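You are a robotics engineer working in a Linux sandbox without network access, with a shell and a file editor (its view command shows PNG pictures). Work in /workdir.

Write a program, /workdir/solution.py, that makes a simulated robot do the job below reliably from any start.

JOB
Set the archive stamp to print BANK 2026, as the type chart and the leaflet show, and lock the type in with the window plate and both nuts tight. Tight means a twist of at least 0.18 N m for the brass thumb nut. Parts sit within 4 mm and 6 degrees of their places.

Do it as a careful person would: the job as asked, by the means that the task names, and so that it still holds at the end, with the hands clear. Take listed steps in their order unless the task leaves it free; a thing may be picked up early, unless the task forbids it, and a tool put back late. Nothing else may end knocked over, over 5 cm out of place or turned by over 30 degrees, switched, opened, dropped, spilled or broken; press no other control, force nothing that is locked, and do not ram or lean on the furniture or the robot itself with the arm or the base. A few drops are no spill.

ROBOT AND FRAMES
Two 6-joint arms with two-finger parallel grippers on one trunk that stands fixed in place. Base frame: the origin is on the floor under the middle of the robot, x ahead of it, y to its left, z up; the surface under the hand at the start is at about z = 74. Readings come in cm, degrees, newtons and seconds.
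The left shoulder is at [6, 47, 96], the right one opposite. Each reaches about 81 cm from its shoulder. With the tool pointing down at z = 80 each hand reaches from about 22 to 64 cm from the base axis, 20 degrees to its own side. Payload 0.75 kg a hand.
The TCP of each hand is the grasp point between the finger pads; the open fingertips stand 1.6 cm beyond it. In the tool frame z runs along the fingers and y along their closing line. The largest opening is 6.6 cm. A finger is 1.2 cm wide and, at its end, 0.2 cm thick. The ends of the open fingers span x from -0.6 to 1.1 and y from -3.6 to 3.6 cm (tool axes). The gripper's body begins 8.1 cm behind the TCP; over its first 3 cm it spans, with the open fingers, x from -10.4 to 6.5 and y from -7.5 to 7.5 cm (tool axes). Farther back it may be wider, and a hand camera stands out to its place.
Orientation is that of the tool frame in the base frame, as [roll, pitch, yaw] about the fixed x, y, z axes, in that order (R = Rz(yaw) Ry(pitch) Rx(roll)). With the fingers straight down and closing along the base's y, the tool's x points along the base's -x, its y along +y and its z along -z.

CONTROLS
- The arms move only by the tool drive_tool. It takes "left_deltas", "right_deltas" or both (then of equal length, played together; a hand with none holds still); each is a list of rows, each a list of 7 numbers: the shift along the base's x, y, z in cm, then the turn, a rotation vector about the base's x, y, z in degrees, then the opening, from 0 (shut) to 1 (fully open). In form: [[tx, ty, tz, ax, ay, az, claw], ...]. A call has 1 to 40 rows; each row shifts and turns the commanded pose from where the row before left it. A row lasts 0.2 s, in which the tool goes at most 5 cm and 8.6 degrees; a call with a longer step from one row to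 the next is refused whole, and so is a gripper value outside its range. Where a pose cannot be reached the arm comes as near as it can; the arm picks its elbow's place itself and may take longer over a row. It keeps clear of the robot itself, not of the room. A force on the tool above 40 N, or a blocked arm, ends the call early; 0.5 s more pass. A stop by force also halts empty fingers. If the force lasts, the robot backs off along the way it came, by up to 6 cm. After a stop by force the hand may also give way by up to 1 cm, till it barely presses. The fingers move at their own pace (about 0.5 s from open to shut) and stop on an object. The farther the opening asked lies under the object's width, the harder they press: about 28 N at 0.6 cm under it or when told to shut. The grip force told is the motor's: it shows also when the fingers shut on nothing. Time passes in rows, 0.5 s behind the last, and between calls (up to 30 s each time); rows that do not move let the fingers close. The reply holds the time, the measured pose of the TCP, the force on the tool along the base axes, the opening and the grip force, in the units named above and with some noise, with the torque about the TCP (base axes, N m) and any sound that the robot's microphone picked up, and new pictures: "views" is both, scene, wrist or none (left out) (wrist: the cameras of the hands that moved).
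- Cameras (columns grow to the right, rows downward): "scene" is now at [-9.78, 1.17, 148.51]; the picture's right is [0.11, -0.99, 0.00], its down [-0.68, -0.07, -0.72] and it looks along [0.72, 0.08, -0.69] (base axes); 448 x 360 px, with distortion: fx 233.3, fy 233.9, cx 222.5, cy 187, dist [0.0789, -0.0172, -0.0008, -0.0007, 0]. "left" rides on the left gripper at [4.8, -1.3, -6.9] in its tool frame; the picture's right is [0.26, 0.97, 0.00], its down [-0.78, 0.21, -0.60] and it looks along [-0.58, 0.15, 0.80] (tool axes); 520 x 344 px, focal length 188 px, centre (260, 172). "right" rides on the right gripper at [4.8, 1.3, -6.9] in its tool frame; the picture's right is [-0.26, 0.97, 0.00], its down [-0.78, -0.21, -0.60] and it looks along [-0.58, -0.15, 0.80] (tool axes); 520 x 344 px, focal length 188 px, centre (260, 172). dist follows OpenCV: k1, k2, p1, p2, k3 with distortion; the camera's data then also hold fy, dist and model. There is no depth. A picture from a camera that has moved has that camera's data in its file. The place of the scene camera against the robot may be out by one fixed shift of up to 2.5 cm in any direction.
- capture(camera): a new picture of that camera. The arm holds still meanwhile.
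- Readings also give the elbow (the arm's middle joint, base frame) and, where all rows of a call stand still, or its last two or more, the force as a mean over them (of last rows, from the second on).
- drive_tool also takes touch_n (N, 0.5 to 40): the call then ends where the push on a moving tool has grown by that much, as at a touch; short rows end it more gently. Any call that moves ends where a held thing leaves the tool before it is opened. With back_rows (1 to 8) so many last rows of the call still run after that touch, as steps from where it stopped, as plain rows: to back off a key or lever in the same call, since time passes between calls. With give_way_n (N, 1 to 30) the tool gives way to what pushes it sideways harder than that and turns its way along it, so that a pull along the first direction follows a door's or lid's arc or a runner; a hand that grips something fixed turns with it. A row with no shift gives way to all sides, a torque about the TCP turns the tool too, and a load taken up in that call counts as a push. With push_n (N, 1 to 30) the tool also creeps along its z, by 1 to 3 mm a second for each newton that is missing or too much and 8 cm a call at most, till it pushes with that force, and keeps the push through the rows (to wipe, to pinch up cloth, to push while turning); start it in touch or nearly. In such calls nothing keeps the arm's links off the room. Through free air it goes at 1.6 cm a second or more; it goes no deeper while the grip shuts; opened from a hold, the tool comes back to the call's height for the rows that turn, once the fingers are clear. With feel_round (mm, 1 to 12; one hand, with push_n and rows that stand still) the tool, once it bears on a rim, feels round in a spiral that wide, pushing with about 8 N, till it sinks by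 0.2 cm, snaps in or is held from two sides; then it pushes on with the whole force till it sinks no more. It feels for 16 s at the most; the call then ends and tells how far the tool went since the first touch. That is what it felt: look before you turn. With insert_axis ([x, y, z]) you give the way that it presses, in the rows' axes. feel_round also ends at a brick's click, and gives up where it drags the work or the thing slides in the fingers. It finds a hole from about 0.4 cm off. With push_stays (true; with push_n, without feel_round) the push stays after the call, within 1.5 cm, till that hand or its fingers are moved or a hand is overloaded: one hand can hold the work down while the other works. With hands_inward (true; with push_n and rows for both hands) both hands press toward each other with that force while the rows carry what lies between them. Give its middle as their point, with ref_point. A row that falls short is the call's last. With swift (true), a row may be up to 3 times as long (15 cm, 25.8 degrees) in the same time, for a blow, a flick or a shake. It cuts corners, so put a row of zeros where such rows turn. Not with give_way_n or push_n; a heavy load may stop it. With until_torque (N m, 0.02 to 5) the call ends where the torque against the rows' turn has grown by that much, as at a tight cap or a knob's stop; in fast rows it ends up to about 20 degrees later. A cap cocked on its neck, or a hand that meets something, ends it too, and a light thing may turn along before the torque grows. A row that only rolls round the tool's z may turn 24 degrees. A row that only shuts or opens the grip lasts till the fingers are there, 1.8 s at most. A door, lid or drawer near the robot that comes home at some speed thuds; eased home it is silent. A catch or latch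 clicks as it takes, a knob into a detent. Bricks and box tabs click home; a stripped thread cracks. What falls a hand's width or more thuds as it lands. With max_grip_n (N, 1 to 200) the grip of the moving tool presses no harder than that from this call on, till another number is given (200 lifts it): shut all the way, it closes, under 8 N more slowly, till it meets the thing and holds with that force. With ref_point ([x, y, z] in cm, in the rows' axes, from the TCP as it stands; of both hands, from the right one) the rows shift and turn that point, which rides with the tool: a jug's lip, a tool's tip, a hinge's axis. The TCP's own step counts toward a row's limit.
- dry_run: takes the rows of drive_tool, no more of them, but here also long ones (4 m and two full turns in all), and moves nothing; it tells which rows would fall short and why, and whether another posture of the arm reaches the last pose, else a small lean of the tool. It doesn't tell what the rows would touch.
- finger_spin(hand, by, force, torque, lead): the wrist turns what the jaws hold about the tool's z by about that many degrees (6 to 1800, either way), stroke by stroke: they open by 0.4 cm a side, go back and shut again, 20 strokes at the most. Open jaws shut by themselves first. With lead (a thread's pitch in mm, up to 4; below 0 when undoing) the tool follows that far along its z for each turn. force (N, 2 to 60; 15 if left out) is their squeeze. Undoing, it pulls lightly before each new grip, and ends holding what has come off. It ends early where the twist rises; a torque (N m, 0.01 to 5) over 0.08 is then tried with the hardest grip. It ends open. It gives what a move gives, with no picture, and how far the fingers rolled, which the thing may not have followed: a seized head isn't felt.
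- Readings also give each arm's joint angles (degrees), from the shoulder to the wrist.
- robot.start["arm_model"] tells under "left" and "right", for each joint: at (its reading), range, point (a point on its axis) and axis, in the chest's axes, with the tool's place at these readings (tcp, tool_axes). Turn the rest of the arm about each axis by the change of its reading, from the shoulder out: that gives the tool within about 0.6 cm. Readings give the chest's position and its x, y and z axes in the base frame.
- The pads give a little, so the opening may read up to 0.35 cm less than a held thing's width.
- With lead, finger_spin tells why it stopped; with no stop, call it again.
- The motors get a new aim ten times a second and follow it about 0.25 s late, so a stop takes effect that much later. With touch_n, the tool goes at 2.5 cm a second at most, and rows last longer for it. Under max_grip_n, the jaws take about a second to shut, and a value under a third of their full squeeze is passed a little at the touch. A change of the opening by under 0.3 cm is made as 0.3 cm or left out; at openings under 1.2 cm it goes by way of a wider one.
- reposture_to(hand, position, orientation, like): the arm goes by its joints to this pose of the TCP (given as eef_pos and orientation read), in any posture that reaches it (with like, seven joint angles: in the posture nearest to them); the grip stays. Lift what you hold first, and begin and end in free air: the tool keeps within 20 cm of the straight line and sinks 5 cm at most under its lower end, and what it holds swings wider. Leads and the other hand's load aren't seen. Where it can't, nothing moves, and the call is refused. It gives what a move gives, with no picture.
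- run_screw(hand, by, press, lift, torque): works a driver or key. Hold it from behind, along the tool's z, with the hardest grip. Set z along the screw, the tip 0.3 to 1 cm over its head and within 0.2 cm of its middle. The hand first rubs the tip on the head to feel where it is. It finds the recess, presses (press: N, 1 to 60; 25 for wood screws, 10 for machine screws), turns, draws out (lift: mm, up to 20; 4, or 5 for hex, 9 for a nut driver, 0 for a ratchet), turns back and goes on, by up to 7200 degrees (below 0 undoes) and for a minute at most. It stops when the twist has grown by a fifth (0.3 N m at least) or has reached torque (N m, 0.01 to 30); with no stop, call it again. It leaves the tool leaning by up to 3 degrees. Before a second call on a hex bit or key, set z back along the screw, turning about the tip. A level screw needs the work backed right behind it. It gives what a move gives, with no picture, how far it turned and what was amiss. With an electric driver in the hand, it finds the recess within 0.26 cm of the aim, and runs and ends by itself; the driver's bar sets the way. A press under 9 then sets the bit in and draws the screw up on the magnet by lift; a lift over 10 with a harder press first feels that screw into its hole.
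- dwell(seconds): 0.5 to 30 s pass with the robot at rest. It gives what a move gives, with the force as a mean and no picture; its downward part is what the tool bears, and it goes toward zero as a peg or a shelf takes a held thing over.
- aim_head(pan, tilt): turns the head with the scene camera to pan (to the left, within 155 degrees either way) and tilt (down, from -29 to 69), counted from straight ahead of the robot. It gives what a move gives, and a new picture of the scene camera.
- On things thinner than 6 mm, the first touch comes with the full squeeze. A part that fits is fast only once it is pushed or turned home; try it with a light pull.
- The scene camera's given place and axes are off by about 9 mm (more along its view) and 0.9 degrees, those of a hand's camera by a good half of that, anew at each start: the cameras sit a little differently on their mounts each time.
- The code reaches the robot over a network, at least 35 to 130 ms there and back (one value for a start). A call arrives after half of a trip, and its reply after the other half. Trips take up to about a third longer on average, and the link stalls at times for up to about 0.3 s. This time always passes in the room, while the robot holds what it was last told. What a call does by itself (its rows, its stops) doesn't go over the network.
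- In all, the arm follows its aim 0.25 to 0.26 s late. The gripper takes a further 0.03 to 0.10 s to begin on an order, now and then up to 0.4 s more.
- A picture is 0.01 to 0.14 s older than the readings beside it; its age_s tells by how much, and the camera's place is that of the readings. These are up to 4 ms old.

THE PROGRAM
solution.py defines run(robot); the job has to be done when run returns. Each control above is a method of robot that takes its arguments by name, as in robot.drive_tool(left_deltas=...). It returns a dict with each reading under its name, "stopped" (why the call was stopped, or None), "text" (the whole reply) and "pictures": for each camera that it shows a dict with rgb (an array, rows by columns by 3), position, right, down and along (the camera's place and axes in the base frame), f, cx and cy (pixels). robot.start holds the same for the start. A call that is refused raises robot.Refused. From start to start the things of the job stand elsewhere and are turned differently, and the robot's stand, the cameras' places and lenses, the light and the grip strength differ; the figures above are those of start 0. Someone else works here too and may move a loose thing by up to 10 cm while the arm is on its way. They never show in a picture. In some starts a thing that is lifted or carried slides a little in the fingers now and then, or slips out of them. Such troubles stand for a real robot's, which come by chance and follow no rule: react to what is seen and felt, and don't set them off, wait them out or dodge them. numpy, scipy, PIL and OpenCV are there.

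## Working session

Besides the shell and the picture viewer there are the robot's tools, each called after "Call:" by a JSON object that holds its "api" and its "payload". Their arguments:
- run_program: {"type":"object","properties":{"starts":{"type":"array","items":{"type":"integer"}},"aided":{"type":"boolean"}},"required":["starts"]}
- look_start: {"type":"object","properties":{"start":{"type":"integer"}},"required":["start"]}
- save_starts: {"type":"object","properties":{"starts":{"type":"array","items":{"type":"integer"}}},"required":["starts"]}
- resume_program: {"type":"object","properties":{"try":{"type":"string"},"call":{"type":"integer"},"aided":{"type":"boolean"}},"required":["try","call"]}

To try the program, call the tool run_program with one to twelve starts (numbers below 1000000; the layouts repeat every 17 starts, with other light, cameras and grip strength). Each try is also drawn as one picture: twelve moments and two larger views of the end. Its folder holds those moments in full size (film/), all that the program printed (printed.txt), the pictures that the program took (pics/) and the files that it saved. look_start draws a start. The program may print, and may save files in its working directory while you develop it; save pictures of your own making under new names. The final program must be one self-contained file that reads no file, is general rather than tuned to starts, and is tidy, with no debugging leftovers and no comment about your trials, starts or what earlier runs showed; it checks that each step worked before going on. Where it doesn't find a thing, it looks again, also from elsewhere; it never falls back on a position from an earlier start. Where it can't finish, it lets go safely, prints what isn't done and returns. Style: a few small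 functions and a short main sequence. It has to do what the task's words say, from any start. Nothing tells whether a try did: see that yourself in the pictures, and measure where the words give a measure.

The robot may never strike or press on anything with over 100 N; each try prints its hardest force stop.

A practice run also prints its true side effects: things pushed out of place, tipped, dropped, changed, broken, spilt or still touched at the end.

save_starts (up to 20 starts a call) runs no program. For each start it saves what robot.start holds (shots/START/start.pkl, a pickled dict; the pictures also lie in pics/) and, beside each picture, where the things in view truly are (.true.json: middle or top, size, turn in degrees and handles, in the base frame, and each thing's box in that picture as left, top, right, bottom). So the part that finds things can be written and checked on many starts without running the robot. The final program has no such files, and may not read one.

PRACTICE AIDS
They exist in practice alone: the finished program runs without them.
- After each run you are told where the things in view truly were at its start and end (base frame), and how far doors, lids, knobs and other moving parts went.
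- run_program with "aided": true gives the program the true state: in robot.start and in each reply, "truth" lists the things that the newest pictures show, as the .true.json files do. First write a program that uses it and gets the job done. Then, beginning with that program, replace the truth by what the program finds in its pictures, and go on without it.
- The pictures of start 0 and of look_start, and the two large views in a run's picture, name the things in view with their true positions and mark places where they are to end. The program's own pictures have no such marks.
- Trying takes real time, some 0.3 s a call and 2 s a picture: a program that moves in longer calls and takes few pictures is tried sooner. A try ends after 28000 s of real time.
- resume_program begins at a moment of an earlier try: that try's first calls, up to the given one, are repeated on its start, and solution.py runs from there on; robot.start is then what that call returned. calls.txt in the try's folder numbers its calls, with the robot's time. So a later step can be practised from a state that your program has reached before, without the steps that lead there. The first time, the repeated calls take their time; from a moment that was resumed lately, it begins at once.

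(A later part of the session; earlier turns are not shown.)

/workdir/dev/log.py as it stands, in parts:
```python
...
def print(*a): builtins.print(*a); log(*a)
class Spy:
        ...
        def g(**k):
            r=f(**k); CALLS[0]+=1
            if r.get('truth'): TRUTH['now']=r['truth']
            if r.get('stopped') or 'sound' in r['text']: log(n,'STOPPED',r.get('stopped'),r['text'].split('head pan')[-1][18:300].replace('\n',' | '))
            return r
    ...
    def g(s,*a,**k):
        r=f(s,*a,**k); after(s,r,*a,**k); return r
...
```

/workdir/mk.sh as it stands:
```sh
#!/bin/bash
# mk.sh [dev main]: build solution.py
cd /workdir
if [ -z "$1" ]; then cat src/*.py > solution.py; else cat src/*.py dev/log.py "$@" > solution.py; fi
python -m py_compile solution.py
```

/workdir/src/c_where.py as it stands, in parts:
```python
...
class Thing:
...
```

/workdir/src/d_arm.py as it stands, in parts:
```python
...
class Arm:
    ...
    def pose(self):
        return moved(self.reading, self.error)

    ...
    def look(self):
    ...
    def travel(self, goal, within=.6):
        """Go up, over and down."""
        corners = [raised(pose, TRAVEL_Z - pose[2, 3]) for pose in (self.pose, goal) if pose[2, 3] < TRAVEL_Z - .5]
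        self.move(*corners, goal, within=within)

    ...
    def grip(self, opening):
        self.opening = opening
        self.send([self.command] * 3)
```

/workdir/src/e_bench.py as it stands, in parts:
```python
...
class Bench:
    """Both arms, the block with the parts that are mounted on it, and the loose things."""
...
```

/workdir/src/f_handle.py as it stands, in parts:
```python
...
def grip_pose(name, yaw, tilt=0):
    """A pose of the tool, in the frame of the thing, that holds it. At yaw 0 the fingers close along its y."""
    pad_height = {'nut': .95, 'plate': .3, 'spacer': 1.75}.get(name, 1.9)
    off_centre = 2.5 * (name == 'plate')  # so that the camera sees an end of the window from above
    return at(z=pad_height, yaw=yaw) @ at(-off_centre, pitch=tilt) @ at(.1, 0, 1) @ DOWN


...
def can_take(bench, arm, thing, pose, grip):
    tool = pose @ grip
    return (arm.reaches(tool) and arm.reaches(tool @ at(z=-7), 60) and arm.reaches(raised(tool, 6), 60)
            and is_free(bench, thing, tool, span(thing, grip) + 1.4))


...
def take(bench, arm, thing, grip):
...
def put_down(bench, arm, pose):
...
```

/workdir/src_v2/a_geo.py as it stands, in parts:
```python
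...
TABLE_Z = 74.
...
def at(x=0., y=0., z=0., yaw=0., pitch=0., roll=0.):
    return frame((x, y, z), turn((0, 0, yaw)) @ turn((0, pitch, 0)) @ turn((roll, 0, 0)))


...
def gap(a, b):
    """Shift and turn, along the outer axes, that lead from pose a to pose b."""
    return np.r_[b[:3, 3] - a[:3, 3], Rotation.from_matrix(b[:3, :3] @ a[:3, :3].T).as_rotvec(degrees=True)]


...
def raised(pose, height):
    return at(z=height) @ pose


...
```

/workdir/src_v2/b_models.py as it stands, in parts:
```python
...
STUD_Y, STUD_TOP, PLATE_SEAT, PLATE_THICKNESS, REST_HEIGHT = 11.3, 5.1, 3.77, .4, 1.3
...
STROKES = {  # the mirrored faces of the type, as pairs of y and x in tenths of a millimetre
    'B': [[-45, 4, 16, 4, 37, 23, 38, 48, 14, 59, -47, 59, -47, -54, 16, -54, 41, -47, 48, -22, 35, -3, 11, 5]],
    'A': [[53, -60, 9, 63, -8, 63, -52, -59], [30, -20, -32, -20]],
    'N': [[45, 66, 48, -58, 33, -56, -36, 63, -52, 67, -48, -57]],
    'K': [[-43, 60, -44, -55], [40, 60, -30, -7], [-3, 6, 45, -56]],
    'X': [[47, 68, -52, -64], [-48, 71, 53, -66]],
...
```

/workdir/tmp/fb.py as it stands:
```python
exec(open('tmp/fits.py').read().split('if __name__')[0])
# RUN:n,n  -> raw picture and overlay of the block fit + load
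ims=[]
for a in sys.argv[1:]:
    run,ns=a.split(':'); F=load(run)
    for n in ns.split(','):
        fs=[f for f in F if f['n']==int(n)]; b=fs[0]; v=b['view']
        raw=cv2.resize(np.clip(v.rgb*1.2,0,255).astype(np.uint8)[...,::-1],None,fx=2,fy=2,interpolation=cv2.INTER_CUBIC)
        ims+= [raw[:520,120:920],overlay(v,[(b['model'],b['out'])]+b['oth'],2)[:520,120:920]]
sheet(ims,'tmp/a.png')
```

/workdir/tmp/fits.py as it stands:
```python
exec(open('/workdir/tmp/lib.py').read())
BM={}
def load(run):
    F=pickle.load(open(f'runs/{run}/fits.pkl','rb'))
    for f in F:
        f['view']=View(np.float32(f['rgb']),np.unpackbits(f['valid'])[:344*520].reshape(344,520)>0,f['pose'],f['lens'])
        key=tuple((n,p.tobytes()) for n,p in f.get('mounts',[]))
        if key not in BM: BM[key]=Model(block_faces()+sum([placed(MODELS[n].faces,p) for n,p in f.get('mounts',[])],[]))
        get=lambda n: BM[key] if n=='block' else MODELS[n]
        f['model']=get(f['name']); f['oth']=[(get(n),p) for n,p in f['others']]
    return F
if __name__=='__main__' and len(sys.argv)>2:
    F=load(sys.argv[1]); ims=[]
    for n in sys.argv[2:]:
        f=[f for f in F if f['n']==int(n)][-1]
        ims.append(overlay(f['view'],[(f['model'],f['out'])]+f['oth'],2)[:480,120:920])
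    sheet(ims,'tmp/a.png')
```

View /workdir/tmp/a.png

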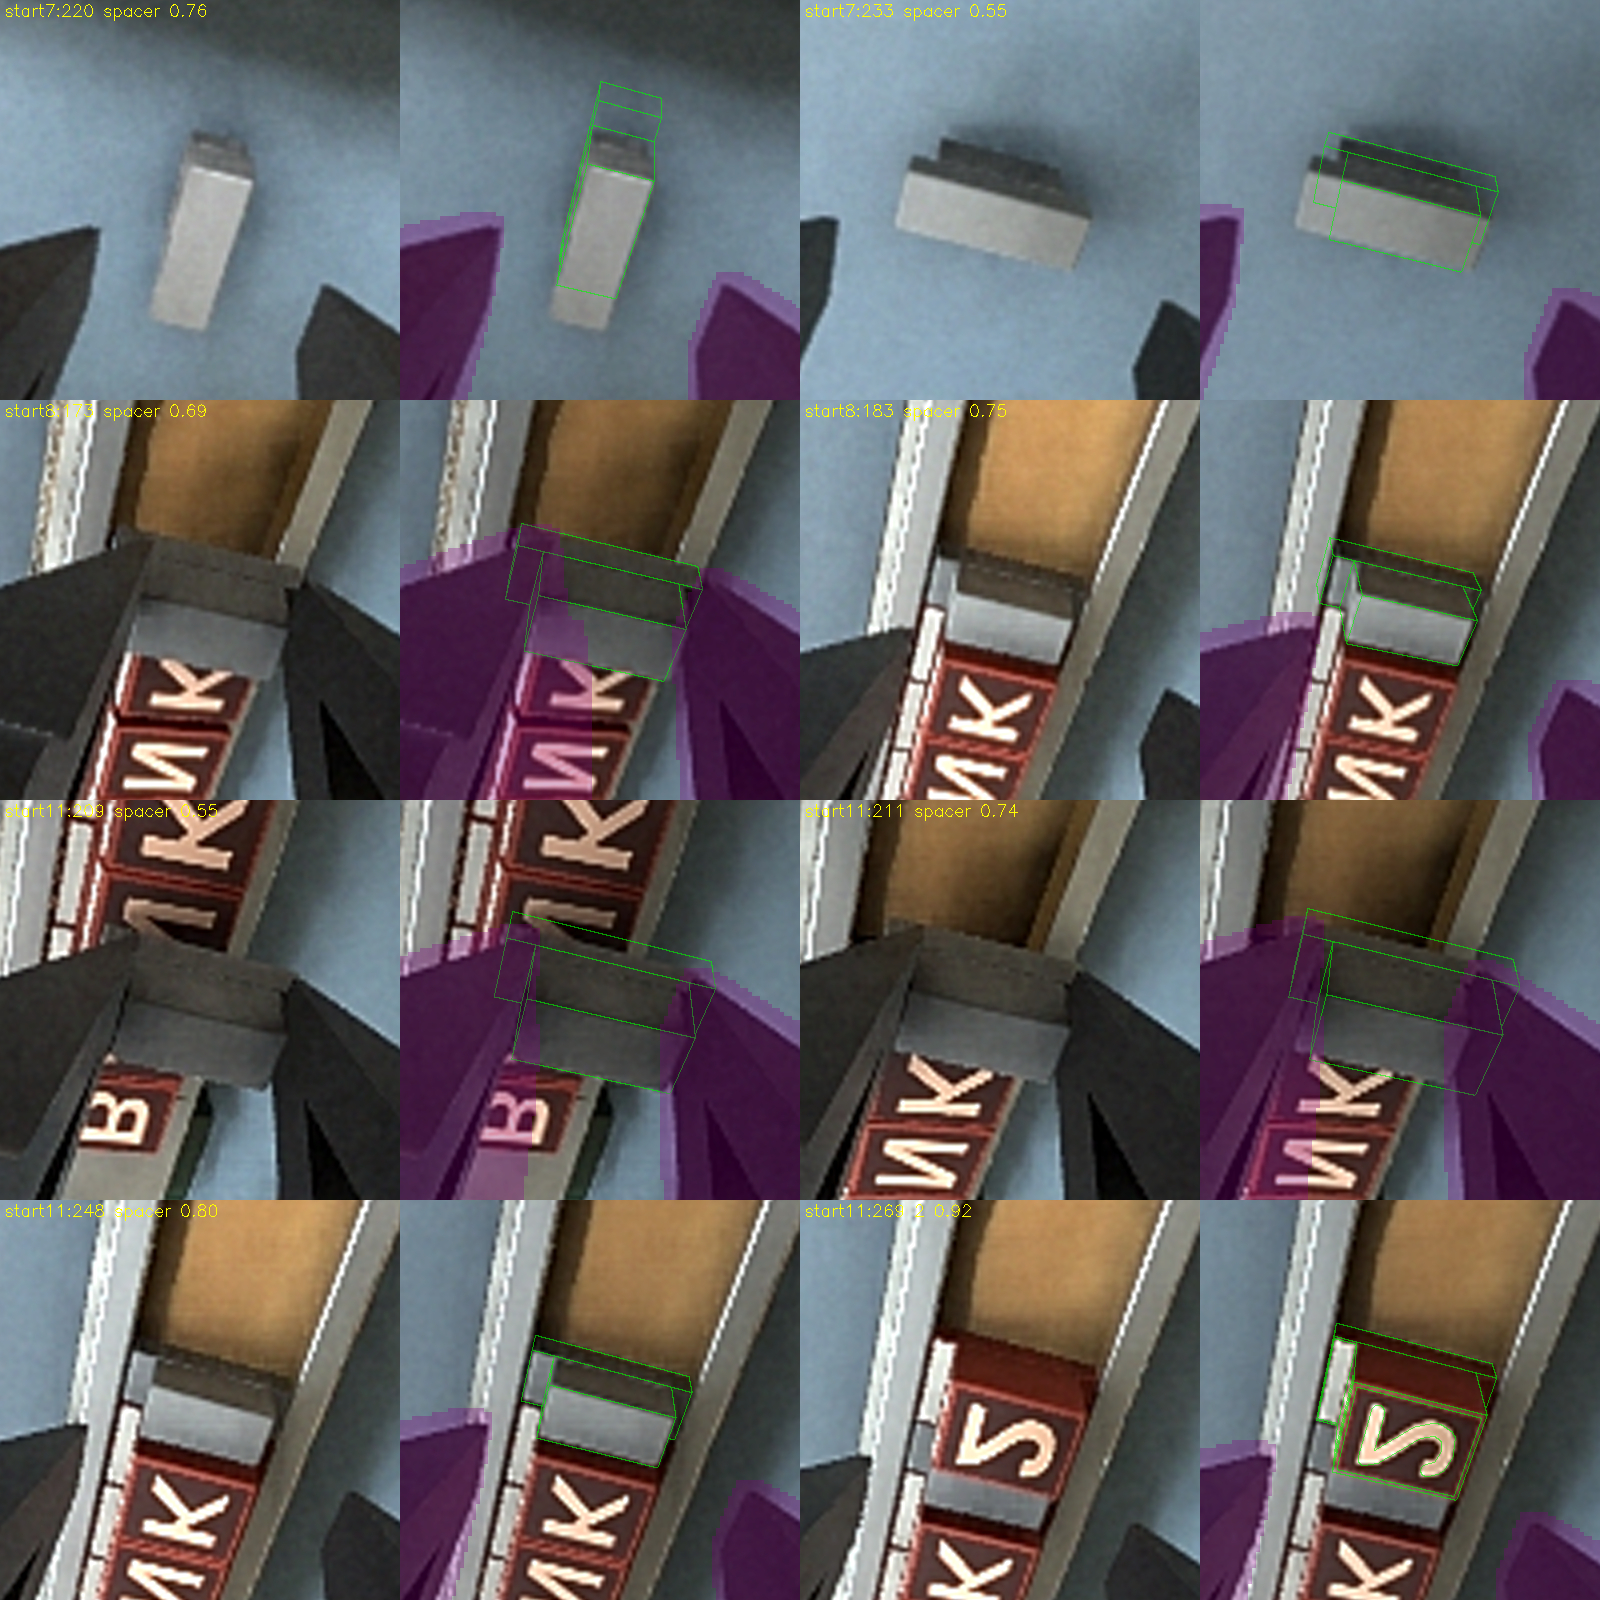

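```bash
cd /workdir && grep -c "grip 0 " runs/*/dev.txt | awk -F: '{s+=$2} END{print "grips",s}'; grep -H "held thing left" runs/*/dev.txt | grep STOPPED | cut -c1-110; grep -H "thud\|sound" runs/*/dev.txt | cut -c1-260 | head; awk '/CHECKPOINT 6/{f=1} f' runs/041_start11/dev.txt | grep "fit block\|above\|SET" | cut -c1-90; sed -n 1,3p runs/041_start7/calls.txt | cut -c1-200; sed -n 169,173p runs/041_start7/calls.txt | cut -c1-300
```

```text
grips 267
runs/015_start1/dev.txt:[385] drive_tool {} STOPPED stopped in row 6 (left hand): the held thing left the tool
runs/018_start1/dev.txt:[413] drive_tool {'until_torque': 0.15} STOPPED stopped in row 8 (left hand): the held
runs/035_start1/dev.txt:[456] drive_tool STOPPED stopped in row 15 (right hand): the held thing left the tool;
runs/037_start1/dev.txt:[380] drive_tool STOPPED stopped in row 12 (right hand): the held thing left the tool;
runs/039_start1/dev.txt:[457] drive_tool STOPPED stopped in row 3 (right hand): the held thing left the tool; 
runs/041_start11/dev.txt:[389] drive_tool STOPPED stopped in row 16 (left hand): the held thing left the tool;
runs/041_start7/dev.txt:[171] drive_tool STOPPED stopped in row 19 (left hand): the held thing left the tool; 
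[279]    fit block 0.81 [-0.21 -0.25 0.03 -0.52 0.07 0.18]
[282]    fit block 0.80 [0.07 0.06 -0.03 0.04 -0.52 -0.19]
[288]   above -0.15
[292]    fit block 0.77 [0.12 0.21 -0.07 0.70 -0.05 -0.15]
[292] SET 0 0.92 [-0.02 -0.01 -0.07 -0.34 0.87 0.84]
[318]    fit block 0.80 [-0.15 -0.28 0.21 -0.28 0.10 -0.04]
[320]    fit block 0.82 [0.03 0.06 -0.10 0.30 -0.42 -0.25]
[326]   above -0.18
[330]    fit block 0.79 [0.09 0.22 -0.07 0.94 -0.18 0.23]
[330] SET 2 0.93 [-0.02 -0.09 -0.11 -0.25 1.37 0.10]
[355]    fit block 0.83 [-0.12 -0.26 0.24 0.06 0.01 -0.24]
[357]    fit block 0.84 [0.08 -0.01 -0.16 0.04 -0.13 0.01]
[363]   above -0.08
[367]    fit block 0.81 [0.08 0.16 -0.16 0.56 0.28 0.14]
[367] SET 6 0.94 [-0.04 0.04 0.10 0.39 0.75 -0.01]
[377]    fit block 0.93 [0.14 0.06 -0.21 -0.04 -0.10 0.15]
[380]    fit block 0.83 [0.02 -0.00 0.04 -0.06 -0.34 -0.08]
[394]    fit block 0.77 [0.03 0.18 0.13 0.06 -0.37 0.35]
[397]    fit block 0.77 [-0.01 -0.04 -0.01 -0.11 -0.13 0.01]
[400]    fit block 0.79 [0.03 0.01 0.01 0.01 -0.09 0.00]
[403]    fit block 0.80 [-0.01 0.04 0.01 0.10 -0.09 -0.01]
[406]    fit block 0.68 [0.03 -0.04 -0.06 0.12 0.35 -0.18]
1 0.9 s reposture_to
2 1.8 s reposture_to
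3 4.6 s drive_tool
169 266.7 s drive_tool
170 268.1 s drive_tool
171 272.8 s drive_tool
172 273.6 s reposture_to
173 275.0 s drive_tool
```

```bash
cd /workdir && python tmp/fb.py 041_start11:367,380,394; grep -c "grip 0 " runs/041*/dev.txt; grep -h "^\[171\]" runs/041_start7/dev.txt | cut -c1-400
```

```text
runs/041_start11/dev.txt:14
runs/041_start3/dev.txt:1
runs/041_start4/dev.txt:6
runs/041_start5/dev.txt:36
runs/041_start7/dev.txt:12
runs/041_start8/dev.txt:7
[171] drive_tool STOPPED stopped in row 19 (left hand): the held thing left the tool; the commanded pose is now the measured one ] | stopped in row 19 (left hand): the held thing left the tool; the commanded pose is now the measured one
```

View /workdir/tmp/a.png

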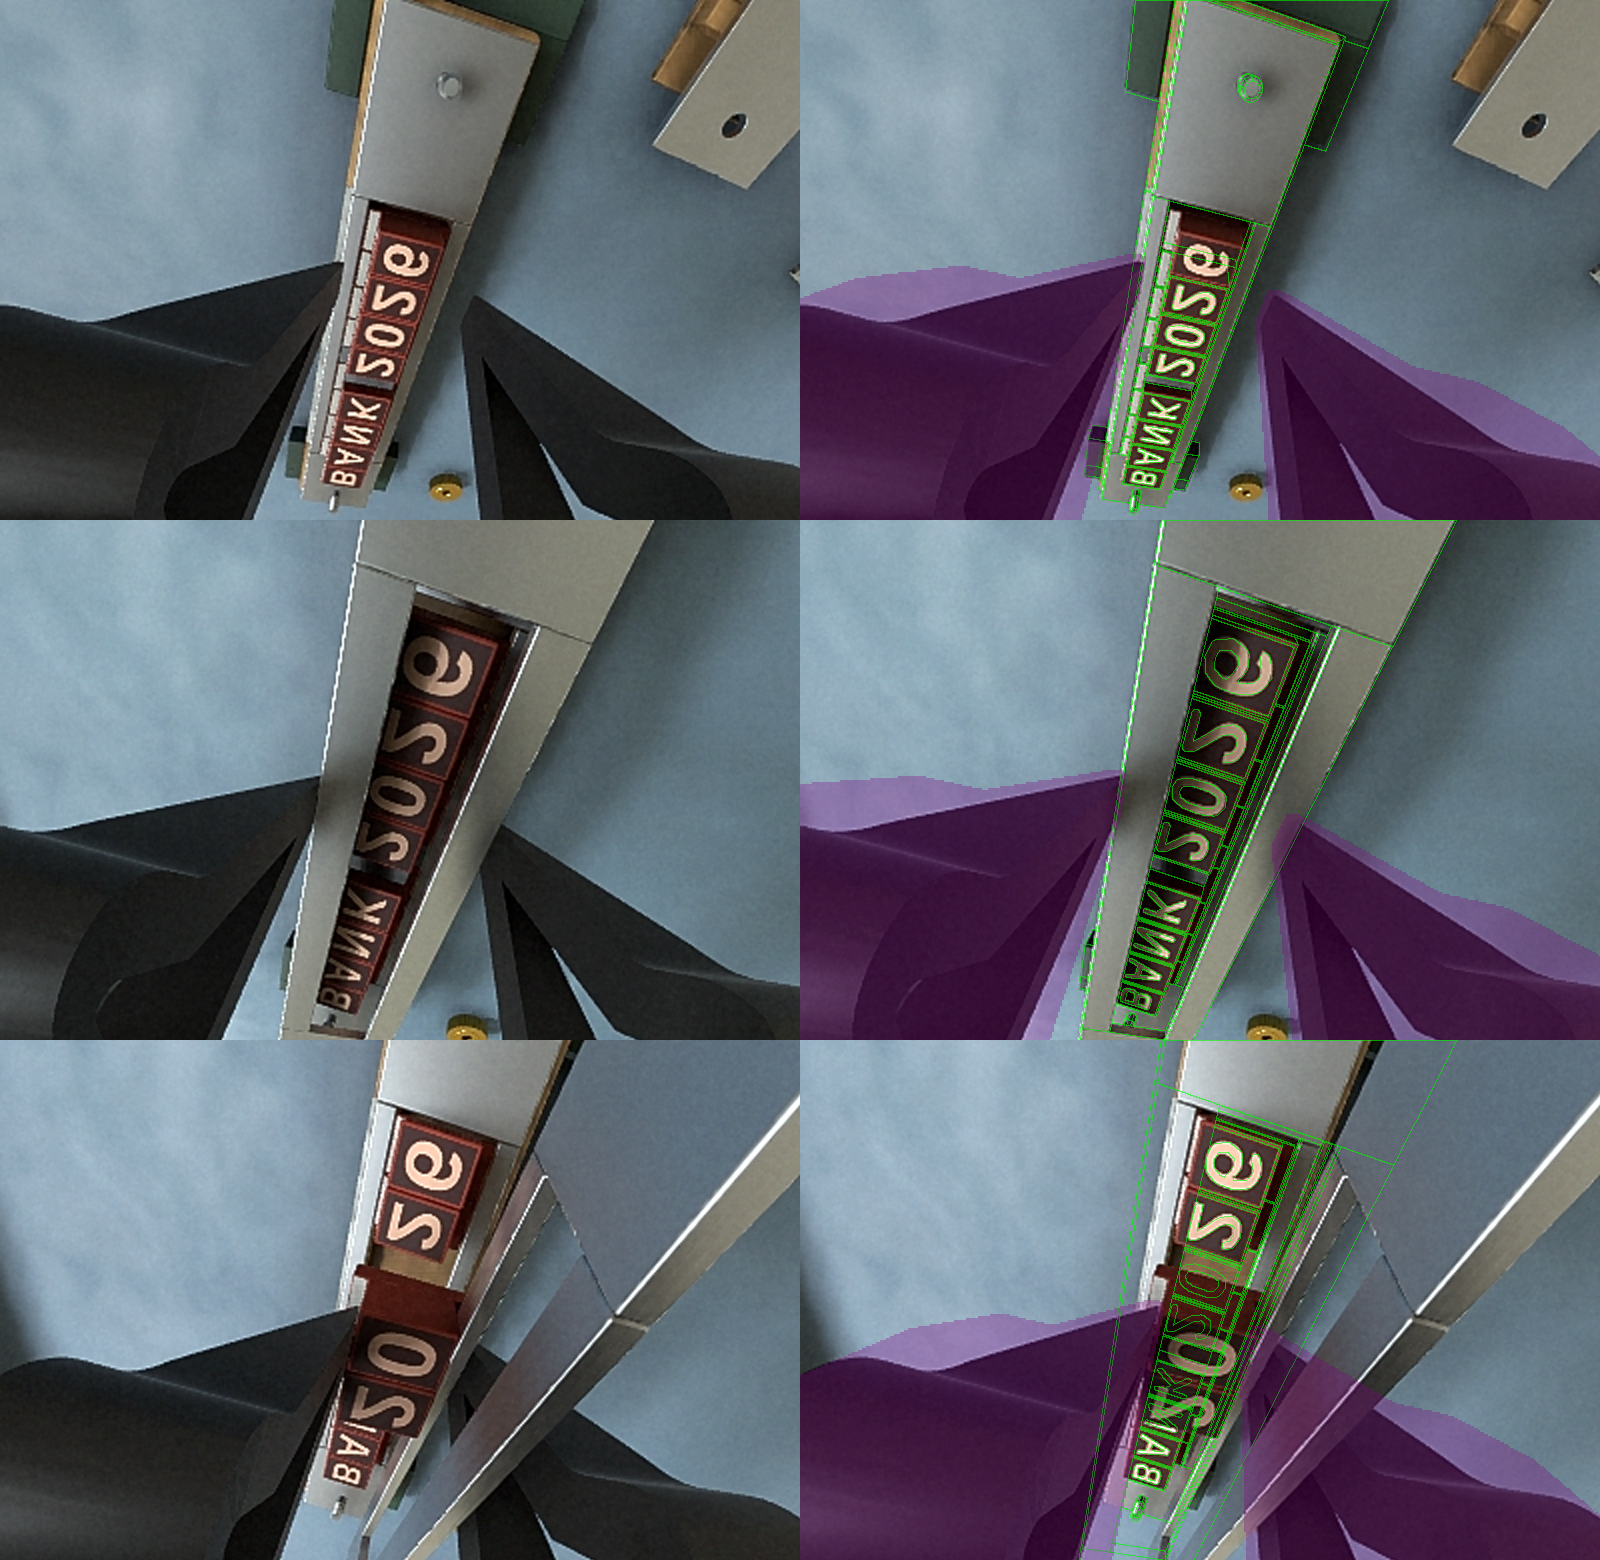

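```bash
cd /workdir && awk '/CHECKPOINT 9/{f=1} f' runs/041_start5/dev.txt | cut -c1-90 | sed -n '10,62p'; grep -h -A9 "plate \[0.30" runs/0[12]*/printed.txt | grep "plate" | cut -c1-90 | tail -32
```

```text
[309]   l to [60.06 41.23 79.94] off [-0.07 0.03 -0.40 0.09 0.40 0.10] w 4.52 sag [-0.03 -
[310]   l to [45.55 13.49 83.64] off [-0.05 -0.03 -0.02 0.46 0.31 -0.12] w 4.52 sag [-0.04
[311]    fit block 0.89 [0.08 -0.01 -0.16 0.67 -0.37 -0.12]
[311]    error l [-0.36 0.57 -0.16 -2.63 -2.00 0.41]
[311]    fit plate 0.77 [-0.01 0.12 -0.37 4.73 -0.03 -0.35]
[312]   l to [45.58 13.49 81.51] off [0.04 0.02 -0.08 0.18 -0.06 -0.01] w 4.52 sag [0.06 -
[313]    fit block 0.80 [-0.09 -0.01 -0.04 -0.12 -0.24 -0.20]
[313]    error l [-0.26 0.57 -0.12 -2.51 -1.77 0.62]
[313]    fit plate 0.86 [0.00 0.00 0.00 0.10 0.03 -0.02]
[314]   l to [45.58 13.49 80.41] off [0.08 -0.07 0.35 -0.49 -0.22 0.07] w 4.52 sag [0.08 -
[315]   l to [45.53 12.64 80.41] off [0.21 0.29 0.35 -0.29 -0.21 0.18] w 4.52 sag [0.08 -1
[315]   plate [0.30 -0.55 1.38 9.00 -1.50] [0.54 -0.27 1.76 -1.86 8.78 0.27]
[316]   l to [45.51 12.99 80.28] off [0.23 -0.04 0.48 -0.46 -0.58 0.28] w 4.52 sag [0.08 -
[317]   l to [44.91 12.98 80.28] off [0.16 0.05 0.45 -0.55 -0.59 0.28] w 4.52 sag [0.08 -1
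[318]   l to [44.72 13.08 80.36] off [0.12 -0.03 0.28 -0.22 -0.19 0.10] w 4.52 sag [0.08 -
[318]   plate [-0.30 -0.07 1.28] [-0.17 -0.10 1.57 -0.22 -0.19 0.10]
[319]   l to [44.92 13.18 80.46] off [-0.00 -0.09 0.21 -0.32 -0.29 0.00] w 4.52 sag [0.08 
[320]   l to [44.97 13.18 80.08] off [0.03 -0.12 0.43 -0.42 -0.20 -0.21] w 4.52 sag [0.08 
[320]   plate [-0.05 0.03 1.00] [-0.03 -0.09 1.45 -0.42 -0.20 -0.21]
[322]   wiggled [-0.01 -0.09 1.38]
[323]   l to [44.92 13.18 80.46] off [0.02 -0.09 -0.04 -0.22 -0.09 -0.01] w 4.52 sag [0.08
[324]   l to [44.97 13.18 80.08] off [-0.00 -0.10 0.36 -0.23 -0.09 0.09] w 4.52 sag [0.08 
[324]   plate [-0.05 0.03 1.00] [-0.05 -0.07 1.37 -0.23 -0.09 0.09]
[326]   wiggled [-0.04 -0.11 1.26]
[327]   l to [44.91 13.43 80.46] off [0.02 -0.09 0.10 -0.04 0.13 0.28] w 4.52 sag [0.08 -1
[328]   l to [44.96 13.43 80.08] off [0.04 -0.04 0.18 -0.32 -0.09 -0.02] w 4.52 sag [0.08 
[328]   plate [-0.05 0.28 1.00] [-0.01 0.24 1.19 -0.32 -0.09 -0.02]
[330]   wiggled [-0.25 0.43 0.32]
[331]   l to [44.76 13.58 79.10] off [0.05 0.01 -0.06 -0.12 -0.09 -0.01] w 4.52 sag [0.08 
[331]   plate [-0.25 0.43 0.02] [-0.20 0.44 -0.03 -0.12 -0.09 -0.01]
[333]   wiggled [-0.26 0.44 -0.10]
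[334]   l to [44.75 13.59 79.08] off [0.03 -0.03 0.01 -0.22 0.01 -0.02] w 4.52 sag [0.08 -
[334]   plate [-0.26 0.44 0.00] [-0.23 0.40 0.02 -0.22 0.01 -0.02]
[336]   wiggled [-0.18 0.47 -0.04]
[338]    grip 5.92 5.92
[339]   l to [44.81 14.01 83.00] off [0.15 -0.00 0.37 -0.30 -0.29 0.32] w 5.92 sag [0.08 -
[340]    fit block 0.85 [-0.01 0.16 -0.03 -0.23 -0.73 0.27]
[340]    error l [-0.11 0.38 -0.07 -2.28 -1.03 0.36]
[340]    fit plate 0.70 [0.06 0.20 0.08 0.13 -0.06 -0.08]
[340]    fit plate 0.68 [0.24 0.24 0.23 -0.07 0.01 -0.16]
[340]    fit plate 0.69 [0.06 0.21 -0.36 0.86 -0.06 -0.13]
[340]    fit plate 0.64 [0.11 0.23 -0.14 -0.71 -0.05 -0.11]
[340]    fit plate 0.68 [0.09 -0.09 -0.43 -0.09 -0.26 -0.35]
[340] SET plate 0.70 [0.05 0.20 0.08 0.13 -0.06 -0.08]
[340] CHECKPOINT p
[341]   l to [32.02 47.01 91.00] off [0.23 0.05 0.78 -0.08 -1.44 0.09] w 5.92 sag [0.03 -1
[342]   r to [45.10 -0.53 84.10] off [-0.11 -0.17 -0.86 -0.48 0.49 0.19] w 3.89 sag [-0.29
[343]    fit block 0.76 [-0.17 -0.36 -0.46 -0.11 0.59 -2.09]
[343]    error r [0.30 0.73 -0.42 -2.44 -1.37 2.13]
[343]   brass 1.1336199
[344]   r to [58.33 -13.07 83.29] off [0.07 -0.10 -0.03 0.22 -0.06 -0.11] w 4.19 sag [-0.2
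[345]    recognise nut 0.86 [60.56 -11.75 73.76] -4
[345]    fit nut 0.87 [-0.05 -0.03 -0.17 0.33 -0.58 -1.95]
  plate [0.30 -0.55 1.38 9.00 -1.50] [0.61 -0.19 1.67 -0.89 9.03 0.10]
  plate [-0.30 0.01 1.28] [-0.05 0.09 1.32 0.09 -0.11 0.50]
  plate [-0.05 0.11 0.40] [0.16 -0.04 1.30 -0.42 -0.59 0.20]
  plate [-0.05 0.36 0.40] [0.05 0.35 0.31 -0.11 -0.20 0.10]
  plate [0.00 0.36 -0.70] [0.11 0.32 -0.07 -0.21 -0.29 0.20]
SET plate 0.67 [0.11 0.10 -0.15 -0.03 -0.03 0.32]
  plate [0.30 -0.55 1.38 9.00 -1.50] [0.52 -0.20 1.81 -2.25 8.80 0.51]
  plate [-0.30 0.00 1.28] [-0.13 0.00 1.43 -0.32 -0.27 0.51]
  plate [-0.05 0.10 0.40] [0.11 -0.06 1.31 -0.30 -0.47 0.22]
  plate [-0.05 0.35 0.40] [-0.04 0.39 0.44 -0.04 0.05 0.31]
  plate [0.00 0.35 -0.70] [0.11 0.29 0.36 -0.30 -0.37 0.21]
  plate [-0.35 0.35 -0.70] [0.10 0.30 0.35 -0.57 -0.89 0.23]
  plate [0.35 0.35 -0.70] [0.17 0.25 0.32 -0.33 0.02 -0.00]
SET plate 0.72 [0.09 0.04 0.40 -0.26 -0.07 0.09]
  plate [0.30 -0.55 1.38 9.00 -1.50] [0.53 -0.43 1.63 -1.24 8.65 0.30]
  plate [-0.30 -0.23 1.28] [-0.08 -0.11 1.51 -0.08 -0.20 0.19]
  plate [-0.05 -0.13 0.40] [0.15 -0.29 1.20 -0.29 -0.69 0.18]
  plate [-0.05 0.12 0.40] [0.03 0.11 0.55 -0.18 -0.09 0.29]
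  plate [0.00 0.12 -0.70] [0.10 0.04 -0.14 -0.19 -0.29 0.29]
SET plate 0.72 [0.09 0.03 1.29 -0.30 -0.13 0.06]
Trouble: the fingers missed plate.
```

```bash
cd /workdir && python - <<'EOF'
import json,glob
d=json.load(open(glob.glob('shots/0/pics/*scene*.true.json')[0])); 
print(type(d)); 
L=d if isinstance(d,list) else d[list(d)[0]]
for t in L[:2]: print(t)
print([t['name'] for t in L])
EOF
cat > dev/r14.py <<'EOF'
KEY={'letter b':'B','letter a':'A','letter n':'N','letter k':'K','letter x':'X','figure two':'2','figure nought':'0','figure six':'6','figure five':'5','type spacer':'spacer','brass':'nut','window':'plate','stamp':'block'}
def things(truth):
    out=[]
    for t in truth:
        n=[v for k,v in KEY.items() if t['name'].startswith(k)]
        if n: out.append(Thing(n[0],at(*t['centre'][:2],TABLE_Z+REST_HEIGHT*(n[0]=='plate'),t['yaw']+90),1))
    return out
def run(robot):
    robot=Spy(robot)
    try:
        bench=Bench(robot); T=things(robot.start['truth'])
        bench.block=Thing('block',at(45,10,TABLE_Z)); bench.loose=[t for t in T if t.name!='block']
        arm=bench.left; out=[]
        for k in range(8):
            c=[t for t in bench.loose if t.name in STROKES and can_take(bench,arm,t,t.pose,grip_pose(t.name,-90))]
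            if not c: break
            t=c[0]; p=t.pose
            try:
                take(bench,arm,t,grip_pose(t.name,-90)); h=arm.hold; t0=arm.reply['time']
                for y in (10,40,10):
                    arm.travel(at(32,y,TABLE_Z+7)@inv(arm.hold),within=2)
                put_down(bench,arm,t.pose); g=gap(h,arm.hold)
                out.append('%.1f/%.0f'%(norm(g[:3]),norm(g[3:])))
            except Trouble as e:
                out.append('DROP(%s %.0fs %s %s)'%(t.name,arm.reply['time']-t0,arm.pose[:3,3],str(e)[:50])); arm.load=None; arm.grip(4)
                if t in bench.loose: bench.loose.remove(t)
                arm.travel(raised(arm.pose,4)); arm.look()
                out.append(str([(q['name'],q['centre'],q['tilt']) for q in TRUTH['now'] if [v for kk,v in KEY.items() if q['name'].startswith(kk)]==[t.name]]))
        print(' '.join(out))
    except Exception: print(traceback.format_exc())
EOF
./mk.sh dev/r14.py
```

```text
<class 'dict'>Traceback (most recent call last):
  File "<stdin>", line 5, in <module>
TypeError: 'float' object is not subscriptable
```

```bash
cd /workdir && python - <<'EOF'
import json,glob
d=json.load(open(glob.glob('shots/0/pics/*scene*.true.json')[0])); 
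print(str(d)[:900])
EOF
```

```text
{'time_s': 0.0, 'things': [{'name': 'letter b type', 'centre': [50.2, 38.0, 75.3], 'size': [1.8, 3.0, 2.6], 'yaw': -105.0, 'tilt': 0, 'foot_top_z': [74.0, 76.6], 'box': [144, 208, 153, 218]}, {'name': 'letter a type', 'centre': [35.6, -12.0, 75.3], 'size': [1.9, 3.0, 2.6], 'yaw': -72.0, 'tilt': 0, 'foot_top_z': [74.0, 76.6], 'box': [275, 249, 284, 260]}, {'name': 'letter n type', 'centre': [33.3, 39.6, 75.3], 'size': [1.9, 3.0, 2.6], 'yaw': -97.0, 'tilt': 0, 'foot_top_z': [74.0, 76.6], 'box': [123, 245, 134, 257]}, {'name': 'letter k type', 'centre': [38.4, -25.5, 75.3], 'size': [1.8, 3.0, 2.6], 'yaw': -108.0, 'tilt': 0, 'foot_top_z': [74.0, 76.6], 'box': [315, 245, 324, 257]}, {'name': 'type spacer', 'centre': [44.0, 31.1, 75.0], 'size': [1.0, 3.0, 2.0], 'yaw': -105.0, 'tilt': 0, 'foot_top_z': [74.0, 76.0], 'box': [159, 223, 165, 232]}, {'name': 'figure two type', 'centre': [41.5, -15.4
```

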